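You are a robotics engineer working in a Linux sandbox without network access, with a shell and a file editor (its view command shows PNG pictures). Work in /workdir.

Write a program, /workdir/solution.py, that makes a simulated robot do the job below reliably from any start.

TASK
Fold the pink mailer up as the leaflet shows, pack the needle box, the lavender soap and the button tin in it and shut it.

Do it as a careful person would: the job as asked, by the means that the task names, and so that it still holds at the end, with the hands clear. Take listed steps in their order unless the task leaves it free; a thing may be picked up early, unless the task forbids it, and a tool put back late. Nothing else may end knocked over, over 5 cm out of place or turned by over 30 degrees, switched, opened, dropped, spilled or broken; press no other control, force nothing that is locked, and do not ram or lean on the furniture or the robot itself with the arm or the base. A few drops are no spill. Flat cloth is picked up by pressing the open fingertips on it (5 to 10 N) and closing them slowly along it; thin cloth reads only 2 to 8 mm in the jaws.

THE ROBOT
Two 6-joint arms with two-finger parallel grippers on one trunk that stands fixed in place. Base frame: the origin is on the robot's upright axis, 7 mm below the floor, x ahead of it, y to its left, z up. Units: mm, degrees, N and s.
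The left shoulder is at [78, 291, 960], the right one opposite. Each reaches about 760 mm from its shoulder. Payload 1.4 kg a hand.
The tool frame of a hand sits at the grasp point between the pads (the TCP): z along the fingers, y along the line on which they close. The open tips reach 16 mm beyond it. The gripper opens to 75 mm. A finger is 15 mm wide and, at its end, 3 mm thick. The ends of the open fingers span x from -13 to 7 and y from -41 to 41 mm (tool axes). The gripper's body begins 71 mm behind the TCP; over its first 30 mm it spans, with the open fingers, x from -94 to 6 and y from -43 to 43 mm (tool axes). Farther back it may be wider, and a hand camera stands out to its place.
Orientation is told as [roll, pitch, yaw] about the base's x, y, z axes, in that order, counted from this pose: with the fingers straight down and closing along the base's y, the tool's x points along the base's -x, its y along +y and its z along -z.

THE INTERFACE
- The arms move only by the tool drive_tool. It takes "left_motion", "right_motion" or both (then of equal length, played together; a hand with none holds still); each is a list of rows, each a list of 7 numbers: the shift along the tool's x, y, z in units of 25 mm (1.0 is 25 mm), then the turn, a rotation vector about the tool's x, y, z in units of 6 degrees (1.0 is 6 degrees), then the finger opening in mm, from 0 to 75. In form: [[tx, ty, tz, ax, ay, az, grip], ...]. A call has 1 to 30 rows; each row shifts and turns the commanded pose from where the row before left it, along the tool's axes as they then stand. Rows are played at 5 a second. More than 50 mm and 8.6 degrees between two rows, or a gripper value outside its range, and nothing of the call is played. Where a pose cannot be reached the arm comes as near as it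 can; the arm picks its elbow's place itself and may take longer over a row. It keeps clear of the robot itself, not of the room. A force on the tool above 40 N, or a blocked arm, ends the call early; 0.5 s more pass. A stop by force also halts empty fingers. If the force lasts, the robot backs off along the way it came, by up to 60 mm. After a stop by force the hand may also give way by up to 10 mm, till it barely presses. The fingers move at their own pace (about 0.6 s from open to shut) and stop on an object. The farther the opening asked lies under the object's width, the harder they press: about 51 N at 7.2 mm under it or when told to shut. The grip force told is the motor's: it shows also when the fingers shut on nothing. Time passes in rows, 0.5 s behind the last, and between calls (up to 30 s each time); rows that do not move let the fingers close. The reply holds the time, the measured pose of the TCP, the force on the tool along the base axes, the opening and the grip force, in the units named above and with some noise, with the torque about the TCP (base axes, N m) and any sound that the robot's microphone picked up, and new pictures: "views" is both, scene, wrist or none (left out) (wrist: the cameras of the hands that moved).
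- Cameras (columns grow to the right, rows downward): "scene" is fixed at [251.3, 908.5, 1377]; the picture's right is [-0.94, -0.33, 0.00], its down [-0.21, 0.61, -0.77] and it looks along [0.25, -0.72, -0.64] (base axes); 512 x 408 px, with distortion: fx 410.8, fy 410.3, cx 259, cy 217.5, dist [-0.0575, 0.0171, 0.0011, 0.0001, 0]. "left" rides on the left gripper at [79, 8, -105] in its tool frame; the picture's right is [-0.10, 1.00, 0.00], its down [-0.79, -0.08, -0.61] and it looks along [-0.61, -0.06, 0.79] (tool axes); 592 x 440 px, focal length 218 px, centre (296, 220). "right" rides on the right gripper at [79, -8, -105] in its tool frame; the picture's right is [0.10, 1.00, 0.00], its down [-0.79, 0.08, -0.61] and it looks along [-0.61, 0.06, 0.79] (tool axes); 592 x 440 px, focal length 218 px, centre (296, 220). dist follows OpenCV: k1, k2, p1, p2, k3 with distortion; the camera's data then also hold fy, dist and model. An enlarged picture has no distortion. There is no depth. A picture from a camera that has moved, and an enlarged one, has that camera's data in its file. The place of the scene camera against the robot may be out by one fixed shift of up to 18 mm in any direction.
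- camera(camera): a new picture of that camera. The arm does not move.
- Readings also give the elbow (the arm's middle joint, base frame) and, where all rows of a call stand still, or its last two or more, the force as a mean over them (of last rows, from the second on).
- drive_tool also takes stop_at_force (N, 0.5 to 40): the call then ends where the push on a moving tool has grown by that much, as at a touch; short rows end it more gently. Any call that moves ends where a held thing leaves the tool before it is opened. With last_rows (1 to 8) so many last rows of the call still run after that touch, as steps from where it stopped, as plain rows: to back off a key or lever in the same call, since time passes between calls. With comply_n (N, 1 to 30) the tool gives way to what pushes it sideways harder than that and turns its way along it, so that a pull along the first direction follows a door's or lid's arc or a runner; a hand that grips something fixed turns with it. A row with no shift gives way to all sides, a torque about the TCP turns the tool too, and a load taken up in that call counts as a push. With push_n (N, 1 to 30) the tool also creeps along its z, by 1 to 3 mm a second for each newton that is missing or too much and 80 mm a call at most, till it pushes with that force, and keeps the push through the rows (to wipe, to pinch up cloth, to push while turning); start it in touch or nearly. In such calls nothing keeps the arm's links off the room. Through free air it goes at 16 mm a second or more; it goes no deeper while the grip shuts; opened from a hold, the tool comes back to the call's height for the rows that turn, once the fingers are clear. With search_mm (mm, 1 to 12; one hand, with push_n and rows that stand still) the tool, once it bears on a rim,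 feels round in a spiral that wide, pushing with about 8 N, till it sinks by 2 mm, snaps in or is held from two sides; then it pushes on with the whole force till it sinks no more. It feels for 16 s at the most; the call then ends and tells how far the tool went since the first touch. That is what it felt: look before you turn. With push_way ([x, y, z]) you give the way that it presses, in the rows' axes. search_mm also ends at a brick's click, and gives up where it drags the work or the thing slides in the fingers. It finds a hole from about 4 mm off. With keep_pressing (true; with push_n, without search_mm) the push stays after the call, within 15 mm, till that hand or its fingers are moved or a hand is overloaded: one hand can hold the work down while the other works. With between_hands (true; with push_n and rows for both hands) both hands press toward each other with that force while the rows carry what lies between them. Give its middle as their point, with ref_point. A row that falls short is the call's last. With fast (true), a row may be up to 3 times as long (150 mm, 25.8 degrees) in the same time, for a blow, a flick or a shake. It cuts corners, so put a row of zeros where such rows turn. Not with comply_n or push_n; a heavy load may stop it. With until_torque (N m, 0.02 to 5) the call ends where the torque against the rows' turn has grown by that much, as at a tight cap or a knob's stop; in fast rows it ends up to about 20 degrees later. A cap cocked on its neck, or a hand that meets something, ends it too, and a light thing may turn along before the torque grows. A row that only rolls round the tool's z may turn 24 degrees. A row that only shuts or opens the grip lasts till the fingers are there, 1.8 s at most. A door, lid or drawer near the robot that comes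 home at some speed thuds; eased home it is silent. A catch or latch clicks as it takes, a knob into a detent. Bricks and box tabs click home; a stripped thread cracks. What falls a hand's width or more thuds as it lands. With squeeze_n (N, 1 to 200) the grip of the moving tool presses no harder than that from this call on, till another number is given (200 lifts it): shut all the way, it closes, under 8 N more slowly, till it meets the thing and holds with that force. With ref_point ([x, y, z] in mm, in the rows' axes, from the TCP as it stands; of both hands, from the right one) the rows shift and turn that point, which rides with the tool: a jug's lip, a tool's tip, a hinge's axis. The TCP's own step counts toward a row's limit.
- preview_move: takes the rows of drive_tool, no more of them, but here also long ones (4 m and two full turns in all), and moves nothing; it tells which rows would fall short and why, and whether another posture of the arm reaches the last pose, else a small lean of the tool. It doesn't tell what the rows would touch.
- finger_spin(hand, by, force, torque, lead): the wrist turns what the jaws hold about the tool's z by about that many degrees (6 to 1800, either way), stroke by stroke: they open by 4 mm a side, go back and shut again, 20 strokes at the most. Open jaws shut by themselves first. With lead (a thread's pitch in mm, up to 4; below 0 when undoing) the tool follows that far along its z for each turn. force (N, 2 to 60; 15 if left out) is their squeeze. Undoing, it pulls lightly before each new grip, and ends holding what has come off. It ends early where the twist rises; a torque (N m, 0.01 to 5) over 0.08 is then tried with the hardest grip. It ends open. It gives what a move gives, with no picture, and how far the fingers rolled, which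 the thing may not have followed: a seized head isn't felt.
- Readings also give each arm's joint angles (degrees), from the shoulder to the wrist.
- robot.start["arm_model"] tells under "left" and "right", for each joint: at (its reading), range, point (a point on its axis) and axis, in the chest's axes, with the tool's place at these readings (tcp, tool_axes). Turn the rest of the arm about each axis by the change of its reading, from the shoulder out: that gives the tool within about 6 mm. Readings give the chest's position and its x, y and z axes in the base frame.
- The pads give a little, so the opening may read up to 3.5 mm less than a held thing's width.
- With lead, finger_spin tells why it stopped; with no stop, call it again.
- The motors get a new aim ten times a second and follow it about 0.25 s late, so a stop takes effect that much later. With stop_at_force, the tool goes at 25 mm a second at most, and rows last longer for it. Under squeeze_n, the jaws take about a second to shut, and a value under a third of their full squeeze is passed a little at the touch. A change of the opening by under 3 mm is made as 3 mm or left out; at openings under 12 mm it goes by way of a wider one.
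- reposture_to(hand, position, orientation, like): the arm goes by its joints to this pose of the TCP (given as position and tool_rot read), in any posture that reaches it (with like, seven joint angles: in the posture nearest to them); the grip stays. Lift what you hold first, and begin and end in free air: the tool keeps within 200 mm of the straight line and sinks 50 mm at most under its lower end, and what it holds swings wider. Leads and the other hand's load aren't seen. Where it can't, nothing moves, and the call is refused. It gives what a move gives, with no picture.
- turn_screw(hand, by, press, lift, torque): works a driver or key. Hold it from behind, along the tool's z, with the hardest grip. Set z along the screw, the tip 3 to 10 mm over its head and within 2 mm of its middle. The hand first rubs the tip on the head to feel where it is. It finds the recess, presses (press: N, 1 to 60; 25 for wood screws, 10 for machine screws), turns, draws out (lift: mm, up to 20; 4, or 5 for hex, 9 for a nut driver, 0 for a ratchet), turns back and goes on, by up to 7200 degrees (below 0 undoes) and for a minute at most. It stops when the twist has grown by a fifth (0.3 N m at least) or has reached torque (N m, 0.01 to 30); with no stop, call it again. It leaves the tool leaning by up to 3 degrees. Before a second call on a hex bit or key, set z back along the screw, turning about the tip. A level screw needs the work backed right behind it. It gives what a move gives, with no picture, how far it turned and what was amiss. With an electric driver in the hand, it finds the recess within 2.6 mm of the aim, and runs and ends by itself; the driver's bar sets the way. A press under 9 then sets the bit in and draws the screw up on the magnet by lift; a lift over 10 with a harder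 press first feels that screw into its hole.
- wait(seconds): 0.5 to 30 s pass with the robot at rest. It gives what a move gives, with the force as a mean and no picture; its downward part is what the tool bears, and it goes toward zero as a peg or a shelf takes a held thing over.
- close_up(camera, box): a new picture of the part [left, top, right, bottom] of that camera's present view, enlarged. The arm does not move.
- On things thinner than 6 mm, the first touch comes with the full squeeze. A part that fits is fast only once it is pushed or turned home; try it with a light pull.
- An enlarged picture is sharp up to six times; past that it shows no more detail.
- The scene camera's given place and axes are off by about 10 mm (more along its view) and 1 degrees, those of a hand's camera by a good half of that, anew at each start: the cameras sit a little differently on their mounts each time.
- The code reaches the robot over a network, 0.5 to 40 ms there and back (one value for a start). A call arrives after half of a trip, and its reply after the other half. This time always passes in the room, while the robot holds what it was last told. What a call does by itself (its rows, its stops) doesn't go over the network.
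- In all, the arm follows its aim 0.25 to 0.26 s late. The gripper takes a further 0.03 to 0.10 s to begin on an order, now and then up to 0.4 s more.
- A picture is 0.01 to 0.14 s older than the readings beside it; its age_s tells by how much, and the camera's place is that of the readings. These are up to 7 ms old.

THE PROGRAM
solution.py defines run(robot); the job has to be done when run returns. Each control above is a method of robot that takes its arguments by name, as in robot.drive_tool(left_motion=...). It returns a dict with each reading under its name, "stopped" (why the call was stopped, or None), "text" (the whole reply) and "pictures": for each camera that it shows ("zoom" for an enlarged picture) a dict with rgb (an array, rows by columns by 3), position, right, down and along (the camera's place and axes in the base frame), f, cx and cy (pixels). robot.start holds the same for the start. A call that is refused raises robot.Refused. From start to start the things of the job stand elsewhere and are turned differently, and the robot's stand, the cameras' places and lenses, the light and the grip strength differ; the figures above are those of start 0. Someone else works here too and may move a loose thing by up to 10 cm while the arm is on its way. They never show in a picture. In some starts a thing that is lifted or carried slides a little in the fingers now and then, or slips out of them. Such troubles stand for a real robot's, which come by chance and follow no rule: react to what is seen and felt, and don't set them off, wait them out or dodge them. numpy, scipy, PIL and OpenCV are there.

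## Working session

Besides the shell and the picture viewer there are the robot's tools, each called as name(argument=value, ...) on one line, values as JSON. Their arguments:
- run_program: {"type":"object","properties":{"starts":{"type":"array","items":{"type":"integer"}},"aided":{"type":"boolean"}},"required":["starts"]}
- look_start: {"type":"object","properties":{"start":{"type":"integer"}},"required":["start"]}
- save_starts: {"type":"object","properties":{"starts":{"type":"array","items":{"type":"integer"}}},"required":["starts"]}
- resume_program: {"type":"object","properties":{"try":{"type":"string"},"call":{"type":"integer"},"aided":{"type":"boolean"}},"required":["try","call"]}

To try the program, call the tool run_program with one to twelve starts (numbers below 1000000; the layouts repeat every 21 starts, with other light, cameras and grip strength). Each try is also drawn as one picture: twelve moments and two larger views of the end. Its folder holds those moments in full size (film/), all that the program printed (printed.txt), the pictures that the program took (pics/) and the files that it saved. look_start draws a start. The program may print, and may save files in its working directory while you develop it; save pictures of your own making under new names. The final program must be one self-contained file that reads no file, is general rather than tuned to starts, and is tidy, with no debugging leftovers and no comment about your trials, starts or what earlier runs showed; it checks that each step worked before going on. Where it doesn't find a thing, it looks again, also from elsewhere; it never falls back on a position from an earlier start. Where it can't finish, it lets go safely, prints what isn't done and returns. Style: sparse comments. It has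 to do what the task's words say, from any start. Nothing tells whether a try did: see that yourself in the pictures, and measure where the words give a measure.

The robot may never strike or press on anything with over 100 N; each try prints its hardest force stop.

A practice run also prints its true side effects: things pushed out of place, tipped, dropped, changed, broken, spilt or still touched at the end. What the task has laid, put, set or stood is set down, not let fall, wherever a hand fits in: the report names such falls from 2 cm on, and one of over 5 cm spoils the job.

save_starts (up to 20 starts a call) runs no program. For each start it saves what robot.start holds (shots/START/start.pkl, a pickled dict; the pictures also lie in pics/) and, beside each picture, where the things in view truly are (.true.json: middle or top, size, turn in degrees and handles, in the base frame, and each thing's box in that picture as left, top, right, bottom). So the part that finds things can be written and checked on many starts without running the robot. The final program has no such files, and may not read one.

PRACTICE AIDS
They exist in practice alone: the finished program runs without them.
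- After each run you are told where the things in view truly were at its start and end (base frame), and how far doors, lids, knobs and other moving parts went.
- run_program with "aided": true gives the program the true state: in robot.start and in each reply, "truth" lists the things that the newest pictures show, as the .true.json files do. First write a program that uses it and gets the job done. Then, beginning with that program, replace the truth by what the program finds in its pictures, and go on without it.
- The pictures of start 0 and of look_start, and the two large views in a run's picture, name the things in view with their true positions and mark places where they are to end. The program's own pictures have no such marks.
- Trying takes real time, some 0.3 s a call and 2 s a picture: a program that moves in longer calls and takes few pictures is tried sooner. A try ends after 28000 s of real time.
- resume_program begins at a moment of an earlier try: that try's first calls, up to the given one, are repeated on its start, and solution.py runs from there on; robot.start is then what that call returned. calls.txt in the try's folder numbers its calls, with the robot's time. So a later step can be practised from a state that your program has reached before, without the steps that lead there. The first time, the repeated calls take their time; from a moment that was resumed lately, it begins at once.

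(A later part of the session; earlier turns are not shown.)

View /workdir/v/a.png

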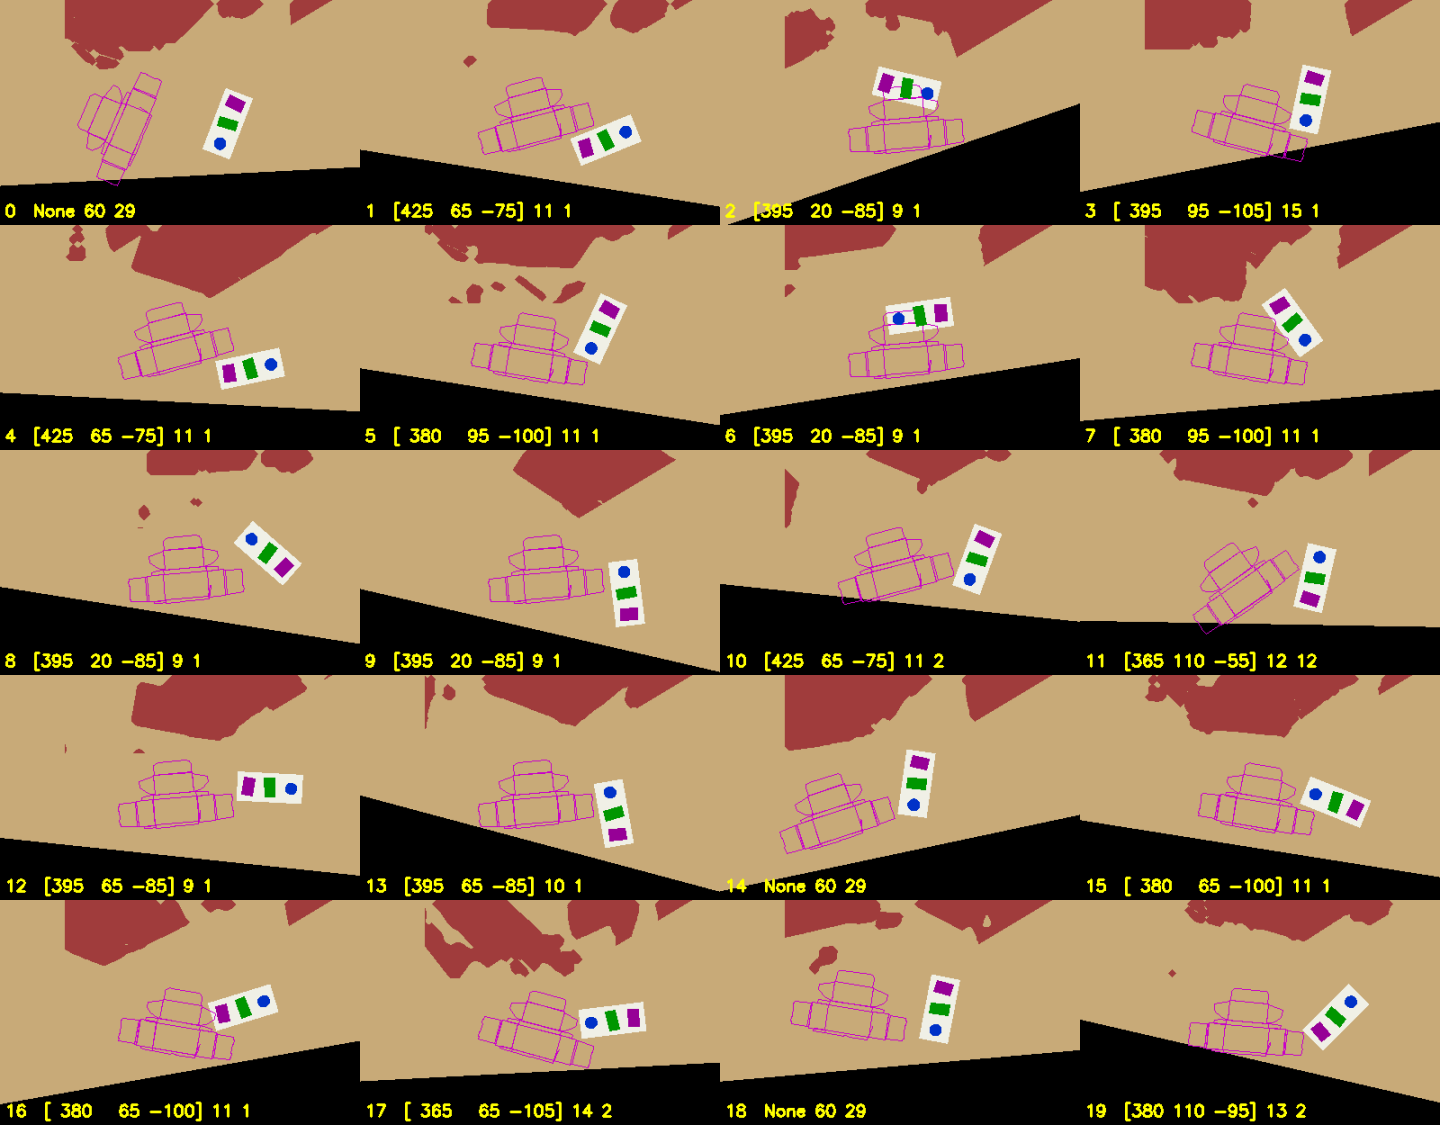

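```bash
cd /workdir && cat > exp/walk.py <<'EOF'
exec(open('/workdir/exp/lays.py').read())
import io
def one(n):
    o=io.StringIO();t0=time.time();notes=[]
    with contextlib.redirect_stdout(o):
        H=layout(n);H.table.tall=4*ndimage.distance_transform_edt(~ndimage.binary_opening(H.table.tall<=0,iterations=10));shifts=0
        H.shift(H.best_pose(lid_prying,crosswise(H.mailer),HARD))
        for _ in range(40):
            task=next(H.to_do(),None)
            if not task: break
            name=task[0].__name__+''.join(str(getattr(x,'name',x))[0] for x in task[1:]);k=len(o.getvalue());print('>>',name)
            try:
                task[0](*task[1:]);c=int(re.findall(r'plan (-?\d+)',o.getvalue()[k:])[-1])
                if c>=EASY+8*(name=='tuck_in'): notes.append(f'{name}={c}')
            except Trouble as e:
                notes.append(f'{name}:{e}'.replace('the hands do not reach','NO').upper());old=H.table,H.mailer.pose
                if task[0].__name__=='pack': task[1].packed=True;continue
                G=job_at((400,20,-85));G.mailer.state[5:]=H.mailer.state[5:];adopt(G.rig)
                try: getattr(G,task[0].__name__)(*task[1:])
                except Trouble: break
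                H.mailer.state[5:]=G.mailer.state[5:]
    open(f'/tmp/walk{n}.txt','w').write(o.getvalue())
    print(n,f"{H.rig.robot.robot.t:.0f}s cpu {time.time()-t0:.0f} shifts {o.getvalue().count('shift')}",*notes,flush=True)
with multiprocessing.get_context('fork').Pool(2) as P: P.map(one,[int(a) for a in sys.argv[1:]] or range(20),1)
EOF
OMP_NUM_THREADS=1 timeout 570 python3 exp/walk.py 2>&1 | tail -30
```

```text
1 1174s cpu 32 shifts 9
0 1239s cpu 46 shifts 13 FOLD_EARB1:NO packn=29 tuck_in=37
2 1126s cpu 30 shifts 7 PACKN:NO
4 1149s cpu 31 shifts 8
3 1484s cpu 56 shifts 18 packl=31
5 1054s cpu 30 shifts 6 PACKN:NO fold_wing-=28
6 1151s cpu 31 shifts 7
8 1060s cpu 27 shifts 5
7 1347s cpu 40 shifts 14 packn=38 fold_wing-=31
9 1086s cpu 25 shifts 5 fold_wing-=28
10 1138s cpu 36 shifts 9 PACKL:NO fold_wing-=28
11 1200s cpu 38 shifts 11 TUCK_IN:NO
12 1076s cpu 26 shifts 5
13 1086s cpu 25 shifts 5 tuck_in=36
15 1136s cpu 33 shifts 9 TUCK_IN:NO
14 1345s cpu 64 shifts 16 FOLD_EARB1:NO fold_tuck=51
16 1179s cpu 29 shifts 8
17 1256s cpu 36 shifts 12
18 1359s cpu 53 shifts 15 FOLD_EARB1:NO packn=34
19 1333s cpu 47 shifts 17 packn=30
```

```bash
cd /workdir && cat > /tmp/t2.py <<'EOF'
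exec(open('/workdir/exp/lays.py').read())
for n in range(20):
    H=layout(n);H.mailer=H.mailer.folded(TRAY).moved(380,500,-90);out=[]
    for x in H.table.things[:2]:
        x.packed=True;p=carrying(H.mailer,x,x.yaw,H.mailer.centre,0)[1];s=f'{x.middle[:2].astype(int)}'
        for arm in H.rig.arms:
            ax=p['options'];q,sl=arm.joints_for(np.tile(p['at'],(144,1)),ax);ok=(sl>3.5)&(H.planner.crowding(arm,q,p['grip'],[],[])<5);lean=(36-np.arange(144)%72)*5
            for k in(0,1):
                l=lean[k*72:k*72+72][ok[k*72:k*72+72]]
                if len(l): s+=f' {arm.side[0]}{l.min()}..{l.max()}'
        out.append(f'{s:52}')
    print(f'{n:2}',*out)
EOF
python3 /tmp/t2.py; grep -A6 tuck_in /tmp/walk11.txt | head; grep -B3 -A6 tuck_in /tmp/walk15.txt | head -12
```

```text
 0 [ 448 -164] l45..50 r-40..-20 r-25..50               [ 536 -198] r-5..50                                 
 1 [ 375 -245] r-30..50                                 [ 339 -156] l20..50 l-25..0 r-30..50                
 2 [606  18] l30..50 r40..50                            [628 110] l25..50                                   
 3 [ 556 -175] r-40..15 r0..50                          [ 648 -194] r50..50                                 
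 4 [ 359 -264] r-35..50                                 [ 339 -171] l40..50 l-20..-5 r-35..50               
 5 [ 536 -220] r-40..-5 r-5..50                         [ 622 -260] r25..50                                 
 6 [594 -40] l45..50 r25..50                            [ 607 -134] r20..50                                 
 7 [564 -96] l35..50 r20..50 r-40..-5                   [640 -40] l50..50                                   
 8 [ 539 -342] r0..50                                   [ 476 -413] r-15..50                                
 9 [ 362 -337] r-40..20 r-40..50                        [ 267 -348] l50..50 r-40..20 r-40..50               
10 [ 512 -295] r-40..25 r-30..50                        [ 601 -327] r-40..0 r20..50                         
11 [ 429 -196] l40..50 r-40..50 r-40..10                [ 336 -174] l20..50 r-40..50 r-40..-25              
12 [ 497 -351] r-10..50                                 [ 501 -256] r-10..50                                
13 [ 382 -280] l45..50 r-40..30 r-40..50                [ 288 -296] l35..50 r-40..30 r-40..40               
14 [515 -26] l25..50 l-40..-15 r10..50                  [609 -39] r40..50                                   
15 [ 433 -287] r-20..50                                 [ 397 -375] r-25..50                                
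16 [ 520 -233] r-5..50                                  [ 492 -142] r-5..50                                 
17 [ 463 -274] r-15..50                                 [ 474 -368] r-15..50                                
18 [ 513 -128] l50..50 r-40..0 r-10..50                 [ 606 -146] r-40..-15 r30..50                       
19 [ 478 -289] r-20..50                                 [ 410 -221] r-25..50                                
plan 11 left >> tuck_in
   best pose [380 110 -75] 29 10
   shift [454.  36. -75.] 60 None
   best pose None 24 29
plan 32 left >> press_lid
plan 1 right 
   shift [455.   5. -65.] 1 right
   shift [470. -10. -65.] 1 right
plan 16 left >> raise_lid
plan 11 left >> tuck_in
   best pose [365  80 -85] 31 11
   shift [438.  17. -71.] 60 None
   best pose None 24 29
plan 32 left >> press_lid
plan 1 right 
```

```bash
cd /workdir && cat > /tmp/t2.py <<'EOF'
exec(open('/workdir/exp/feas.py').read())
for pose in((420,40,-105),(400,170,-90),(380,170,-60),(420,170,-30)):
    H=job_at(pose,TRAY);r=recipe_of(H,'fold_tuck')(H.mailer);print(pose);why(H,*r)
    p=H.plan(*r)
    if p.path and pose[1]==40: plan_of(H,p.path[1:9:2])
EOF
python3 /tmp/t2.py | grep -v "^ *[01] [a-z]* \[99"
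```

```text
(420, 40, -105)
   0 right [12, 99, 99, 99, 99, 99, 99, 99, 99, 99, 99, 99] [12, 99, 99, 99, 23, 47, 3, 3, 3, 28, 28, 7]
   1 right [1, 2, 3, 3, 4, 4, 4, 4, 5, 5, 5, 5] [1, 1, 1, 0, 0, 0, 0, 0, 0, 0, 0, 0]
   holds left [1, 2, 1, 1, 1, 1]
   holds right [5, 1, 5, 1, 5, 1]
      [ 64.  156.1 194.7] z [-0.9 -0.2 -0.3] x [ 0.3 -0.6 -0.7] [  8.  53.  59.  36.  72. -16.] -1
      [ 64.  139.6 203.3] z [-0.9 -0.1 -0.3] x [ 0.3 -0.3 -0.9] [ 10.  37.  83.  16.  63. -26.] -1
      [ 64.  103.5 198.8] z [-0.9  0.2 -0.3] x [ 0.3  0.5 -0.8] [ 18.  18. 123. -26.  44. -49.] -1
      [ 64.   81.5 169.7] z [-0.9  0.3 -0.1] x [ 0.3  0.9 -0.2] [ 25.  32. 143. -80.  31. -80.] -1
(400, 170, -90)
   1 right [1, 2, 3, 4, 5, 5, 6, 6, 6, 7, 7, 7] [1, 1, 1, 1, 0, 0, 0, 0, 0, 0, 0, 0]
   holds left [1, 1, 1, 1, 1, 1]
   holds right [99, 2, 99, 2, 99, 2]
(380, 170, -60)
   1 left [11, 99, 99, 99, 99, 99, 99, 99, 99, 99, 99, 99] [11, 99, 99, 7, 23, 52, 2, 3, 3, 2, 2, 2]
   holds left [1, 1, 1, 1, 1, 1]
   holds right [99, 2, 99, 2, 99, 2]
(420, 170, -30)
   0 left [0, 1, 1, 1, 2, 2, 2, 3, 4, 5, 5, 5] [0, 0, 0, 0, 0, 0, 0, 1, 1, 0, 0, 0]
   1 left [7, 14, 21, 28, 89, 99, 99, 99, 99, 99, 99, 99] [7, 6, 6, 6, 32, 13, 3, 4, 4, 3, 3, 3]
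   holds left [1, 1, 1, 1, 1, 1]
   holds right [4, 5, 3, 4, 3, 4]
```

```bash
cd /workdir && ls && wc -l src/* exp/*.py && cat build.sh && cat src/10_base.py src/20_arm.py
```

```text
__pycache__
bak
build.sh
exp
maps
mont.py
pics
runs
shots
solution.py
src
start0
topv.py
v
   141 src/10_base.py
   170 src/20_arm.py
   195 src/30_model.py
   247 src/40_vision.py
   117 src/42_table.py
   205 src/45_plan.py
    65 src/50_survey.py
   217 src/55_strokes.py
   199 src/60_work.py
   312 src/70_job.py
    15 exp/an23.py
    17 exp/an27.py
    41 exp/an8.py
    18 exp/an9.py
    46 exp/ctl0.py
   109 exp/dbg.py
    28 exp/dry.py
    20 exp/e1.py
    24 exp/e10.py
    36 exp/e11.py
    18 exp/e12.py
    15 exp/e13.py
    31 exp/e14.py
    22 exp/e15.py
    23 exp/e16.py
    19 exp/e17.py
    16 exp/e18.py
    22 exp/e19.py
    21 exp/e2.py
    13 exp/e20.py
    11 exp/e21.py
    18 exp/e22.py
    17 exp/e23.py
     3 exp/e24.py
     8 exp/e25.py
    11 exp/e26.py
     8 exp/e27.py
     7 exp/e28.py
     5 exp/e29.py
    20 exp/e3.py
     4 exp/e30.py
     5 exp/e31.py
    13 exp/e32.py
    11 exp/e33.py
    15 exp/e34.py
     8 exp/e35.py
    20 exp/e36.py
     9 exp/e37.py
    15 exp/e38.py
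    11 exp/e39.py
    17 exp/e4.py
    19 exp/e40.py
     2 exp/e41.py
     4 exp/e42.py
    12 exp/e5.py
    17 exp/e6.py
    23 exp/e7.py
    28 exp/e8.py
    30 exp/e9.py
     4 exp/ed.py
    21 exp/feas.py
    31 exp/fit0.py
    32 exp/kin0.py
    14 exp/lay.py
     9 exp/lays.py
    70 exp/lib0.py
    27 exp/maps.py
    21 exp/off.py
     9 exp/old_ear.py
    14 exp/old_fork.py
    21 exp/pk.py
    34 exp/sim.py
    16 exp/tv.py
    24 exp/walk.py
  3140 total
#!/bin/bash
cd /workdir; cat src/*.py exp/dbg.py > /tmp/l.py
if [ -z "$1" ]; then cat src/*.py > solution.py; else cat /tmp/l.py "$@" > solution.py; fi
python3 -m py_compile solution.py
"""Fold the pink mailer, pack the three things in it and shut it.

Lengths are in mm, angles in degrees, forces in N. The mailer's own axes are u (along its
length), v (from the front wall to the lid) and w (up), counted from the middle of its floor.
"""
import collections
import contextlib
import functools
import itertools
import re

import cv2
import numpy as np
from scipy import ndimage
from scipy.spatial import distance
from scipy.spatial.transform import Rotation


class Trouble(Exception):
    """A step did not work."""


def vec(*values):
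    return np.array(values, float)


X, Y, Z = np.eye(3)
DOWN = np.diag([-1.0, 1.0, -1.0])


def cos(angle):
    return np.cos(np.radians(angle))


def sin(angle):
    return np.sin(np.radians(angle))


def unit(v):
    return v / max(np.linalg.norm(v), 1e-9)


def heading(angle):
    return vec(cos(angle), sin(angle), 0)


def bearing(v):
    return np.degrees(np.arctan2(v[1], v[0]))


def wrap(angle):
    return (angle + 180) % 360 - 180


def turn(vector):
    """The matrix of a rotation vector."""
    return cv2.Rodrigues(np.radians(np.asarray(vector, float)))[0]


def turn_of(matrix):
    return Rotation.from_matrix(matrix).as_rotvec(degrees=True)


def spin(axis, angles):
    """The matrices of turns about one axis."""
    x, y, z = axis
    twist, angles = np.array([[0, -z, y], [z, 0, -x], [-y, x, 0]]), np.radians(angles)[..., None, None]
    return np.eye(3) + np.sin(angles) * twist + (1 - np.cos(angles)) * (twist @ twist)


def angle_to(ways, way):
    return np.degrees(np.arccos(np.clip(ways @ unit(way), -1, 1)))


def attitude(fingers, camera_side):
    """Tool axes with the fingers along one way and the camera toward another."""
    z = unit(fingers)
    x = unit(camera_side - z * (camera_side @ z))
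    return np.stack([x, np.cross(z, x), z], 1)


# ---------------------------------------------------------------- kinematics

SHOULDER = {'left': vec(60, 300, 960), 'right': vec(60, -300, 960)}
UPPER_ARM, FOREARM, WRIST = 264.0, np.hypot(60, 245), 74.0
TIP = vec(-2, 0, 16)
WRIST_TO_TIP = vec(44, 0, 166.5) + TIP
JOINT_LOW = vec(-148, -88, 2, -88, -88, -118)
JOINT_HIGH = vec(148, 118, 175, 88, 88, 118)
LINK_WEIGHTS = vec(0, 31, 9, 4, 4.1, 0)


def chain(side, q):
    """The fingertips' place, the tool's axes and each joint's (point, axis), for one posture or many."""
    q = np.moveaxis(q, -1, 0)
    axes = spin(Z, q[0])
    point = SHOULDER[side] + 20 * axes[..., 0]
    joints = [(SHOULDER[side], Z)]
    for angle, link in zip(q[1:4], (UPPER_ARM * Z, vec(-60, 0, 245), WRIST * Z)):
        joints.append((point, axes[..., 1]))
        axes = axes @ spin(Y, angle)
        point = point + axes @ link
    joints.append((point, -axes[..., 0]))
    axes = axes @ spin(-X, q[4]) @ spin(Z, q[5])
    joints.append((point, axes[..., 2]))
    return point + axes @ WRIST_TO_TIP, axes, joints


def solve(side, tip, axes):
    """Joint angles for one pose or many, and the degrees left to the nearest limit (below 0: out of reach)."""
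    x, y, z = np.moveaxis(tip - axes @ WRIST_TO_TIP - SHOULDER[side], -1, 0)
    swing = np.arctan2(y, x)
    axes = spin(-Z, np.degrees(swing)) @ axes
    pitch = np.arctan2(axes[..., 0, 2], axes[..., 2, 2]) % (2 * np.pi)
    r, h = np.hypot(x, y) - 20 - WRIST * np.sin(pitch), z - WRIST * np.cos(pitch)
    stretch = (r * r + h * h - UPPER_ARM ** 2 - FOREARM ** 2) / (2 * UPPER_ARM * FOREARM)
    bend = np.arccos(np.clip(stretch, -1, 1))
    lift = np.arctan2(r, h) - np.arctan2(FOREARM * np.sin(bend), UPPER_ARM + FOREARM * np.cos(bend))
    elbow = bend + np.arctan2(60, 245)
    axes = spin(-Y, np.degrees(pitch)) @ axes
    sway, roll = np.arctan2(axes[..., 1, 2], axes[..., 2, 2]), np.arctan2(-axes[..., 0, 1], axes[..., 0, 0])
    q = np.degrees(np.stack([swing, lift, elbow, pitch - lift - elbow, sway, roll], -1))
    slack = np.degrees(bend) - 12 - 100 * np.maximum(stretch - 1, 0)
    return q, np.minimum(np.minimum(q - JOINT_LOW, JOINT_HIGH - q).min(-1), slack)


def torques(side, q, push, spot=0 * Z):
    """The joints' torques (N m) that press with the fingertips, or with a spot that lies some way from them."""
    tip, axes, joints = chain(side, q)
    tip = tip + axes @ spot
    return np.stack([(np.cross(tip - point, push) * axis).sum(-1) for point, axis in joints], -1) / 1000


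def own_weight(side, q):
    """The joints' torques (N m) that bear the arm."""
    _, axes, joints = chain(side, q)
    points, ways = np.array(joints).transpose(1, 0, 2)
    links = np.array([0 * Z, *np.diff(points[1:5], axis=0), 100 * axes[:, 2], 0 * Z]) * LINK_WEIGHTS[:, None]
    return (np.cross(np.cumsum(links[::-1], 0)[::-1], Z) * ways).sum(1) / 1000


# ---------------------------------------------------------------- arms

STIFFNESS = vec(80, 80, 80, 10, 10, 10)
TYPICAL_LAG, GEAR_LOSS = vec(0.37, 0.65, 0.6, 0.52, 0.7, 0.6), 0.16
TIP_MARKS = np.array([[3.0, -38.7, 14.5], [3.0, 38.7, 14.5]])


class Arm:
    """One arm. Its poses are true poses of the fingertips: joint offsets and friction are made up for."""

    def __init__(self, side, reply):
        self.side = side
        self.offsets = np.zeros(6)
        self.mount = np.zeros(6)
        self.lag, self.sag = TYPICAL_LAG.copy(), np.zeros(6)
        self.read(reply)
        self.grip, self.spot, self.load, self.unsure = self.width, 0 * Z, 0, False
        self.restart()

    def read(self, reply):
        axes = Rotation.from_euler('xyz', reply[self.side + '_tool_rot'], degrees=True).as_matrix() @ DOWN
        self.reading = np.array(reply[self.side + '_position'], float) + axes @ TIP, axes
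        self.q = solve(self.side, *self.reading)[0]
        self.felt = np.array(reply[self.side + '_contact_force'], float)
        self.width = float(reply[self.side + '_width'])

    def restart(self):
        self.command = self.reading
        self.aim = self.pose
        self.push, self.way, self.trim = np.zeros(3), np.zeros(6), np.zeros(6)

    @property
    def pose(self):
        return chain(self.side, self.q + self.offsets)[:2]

    @property
    def tip(self):
        return self.pose[0]

    def pressing(self, way):
        """How hard the fingertips press one way, from how far they stand off their aim."""
        levers = torques(self.side, self.q, way)
        return self.push @ way + (self.aim[0] - self.tip) @ way / max(1000 * levers @ (levers / STIFFNESS), 4)

    def joints_for(self, tip, axes):
        q, slack = solve(self.side, tip, axes)
        q = q - self.offsets
        return q, np.minimum(slack + 2, np.minimum(q - JOINT_LOW, JOINT_HIGH - q).min(-1))

    def slack(self, tip, axes):
        return self.joints_for(tip, axes)[1]

    def plan(self, path):
        """One state for each row along waypoints that may name at, axes, push, spot, grip, evenly, step and rows."""
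        (tip, axes), push, grip, way, trim = self.aim, self.push, self.grip, self.way, self.trim
        last, spot, states = self.joints_for(tip, axes)[0], self.spot, []
        for point in path:
            shift, swing = point.get('at', tip) - tip, turn_of(axes.T @ point.get('axes', axes))
            more, opening, spot = point.get('push', push) - push, point.get('grip', grip), point.get('spot', spot)
            count = int(np.ceil(max(point.get('rows', 1), np.linalg.norm(shift) / point.get('step', 25),
                                    np.linalg.norm(swing) / 7.5)))
            for grip in np.linspace(grip if 'evenly' in point else opening, opening, count + 1)[1:]:
                tip, axes, push = tip + shift / count, axes @ turn(swing / count), push + more / count
                q, slack = self.joints_for(tip, axes)
                way = np.clip(way + (q - last) / 0.12, -1, 1)
                trim, last = trim * np.exp(-abs(q - last) / 2), q
                loads = torques(self.side, q, push, spot), own_weight(self.side, q)
                press, weight = np.degrees(loads / STIFFNESS)
                target = q + (self.lag + GEAR_LOSS * abs(press + weight)) * way + self.sag + trim + press
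                if slack < 0:
                    raise Trouble(f'the {self.side} hand does not reach {tip.round()}')
                target = np.clip(target, np.maximum(JOINT_LOW + 0.7, [-180, -180, 20, -180, -180, -180]),
                                 JOINT_HIGH - 0.7)
                states.append(dict(command=chain(self.side, target)[:2], aim=(tip, axes),
                                   push=push, grip=grip, spot=spot, way=way, trim=trim))
        return states

    def nudge(self):
        """Lean on the joints that stuck short of the aim."""
        error = self.joints_for(*self.aim)[0] - self.q
        off = abs(error) > vec(0.08, 0.08, 0.1, 0.15, 0.2, 0.5)
        leaning = np.sign(error) * self.way > 0.9
        self.trim = np.where(off, np.where(leaning, np.clip(self.trim + 0.7 * error, -1, 1), 0), self.trim)
        self.way = np.where(off, np.sign(error), self.way)


def row_toward(start, end):
    """The longest allowed row from one commanded pose toward another, and the pose that it ends in."""
    tcp, axes = start[0] - start[1] @ TIP, start[1]
    shift, swing = end[0] - end[1] @ TIP - tcp, turn_of(axes.T @ end[1])
    count = int(max(np.linalg.norm(shift) / 49, np.linalg.norm(swing) / 8.4)) + 1
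    row = [*(axes.T @ shift / count / 25).tolist(), *(swing / count / 6).tolist()]
    axes = axes @ turn(swing / count)
    return row, end if count == 1 else (tcp + shift / count + axes @ TIP, axes)


class Rig:
    """The robot: both arms and the cameras."""

    def __init__(self, robot):
        self.robot = robot
        self.left, self.right = self.arms = Arm('left', robot.start), Arm('right', robot.start)
        self.scene_mount = np.zeros(6)
        self.reply, self.clicks = robot.start, 0

    def other(self, arm):
        return self.right if arm is self.left else self.left

    def take(self, reply):
        self.reply = reply
        self.clicks += str(reply.get('heard')).count('click')
        for arm in self.arms:
            arm.read(reply)

    def move(self, arm, *path, **options):
        self.move_together({arm: path}, **options)

    def move_together(self, paths, **options):
        plans = {arm: arm.plan(path) for arm, path in paths.items()}
        due, length = 0, max(len(plan) for plan in plans.values())
        while due < length:
            motion, numbers = {arm.side + '_motion': [] for arm in plans}, []
            while due < length and len(numbers) < 30:
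                states = [plan[min(due, len(plan) - 1)] for plan in plans.values()]
                for arm, state in zip(plans, states):
                    row, command = row_toward(arm.command, state['command'])
                    motion[arm.side + '_motion'].append(row + [float(state['grip'])])
                    vars(arm).update(state, command=command)
                numbers.append(due)
                due += all(arm.command is state['command'] for arm, state in zip(plans, states))
            self.take(self.robot.drive_tool(**motion, **options))
            stop = self.reply['stopped']
            hitch = stop or ''.join(self.reply[key] for key in self.reply if 'out of reach' in key)
            for arm in (self.arms if stop else plans if hitch else ()):
                arm.command, arm.unsure = arm.reading, True
                if 'left the tool' not in hitch:
                    arm.restart()
            if 'left the tool' in hitch:  # card slides in the fingers, too: whoever carries checks the grip
                due = numbers[min(int(re.search(r'row (\d+)|$', hitch)[1] or 30), len(numbers)) - 1]
                plans = {arm: plans.get(arm) or arm.plan([{}]) for arm in self.arms}
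            elif hitch:
                raise Trouble(hitch)

    def confirm(self, arm):
        """A stop changes the robot's commanded pose: set it to a known one again."""
        if arm.unsure:
            tip, axes = arm.command
            angles = Rotation.from_matrix(axes @ DOWN).as_euler('xyz', degrees=True)
            with contextlib.suppress(self.robot.Refused):
                self.take(self.robot.reposture_to(hand=arm.side, position=(tip - axes @ TIP).tolist(),
                                                  orientation=angles.tolist()))
                arm.unsure = False

    def settle(self, arm, within=1.2, tries=3):
        for _ in range(tries):
            if np.linalg.norm(arm.tip - arm.aim[0]) < within:
                return
            arm.nudge()
            self.move(arm, {})

    def view(self, arm=None, box=None):
        """A new picture from a hand's camera, or else from the scene camera."""
        name = arm.side if arm else 'scene'
        if box is None:
            picture = self.robot.camera(camera=name)['pictures'][name]
        else:
            picture = self.robot.close_up(camera=name, box=[int(edge) for edge in box])['pictures']['zoom']
        return View(picture, self, arm)
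```

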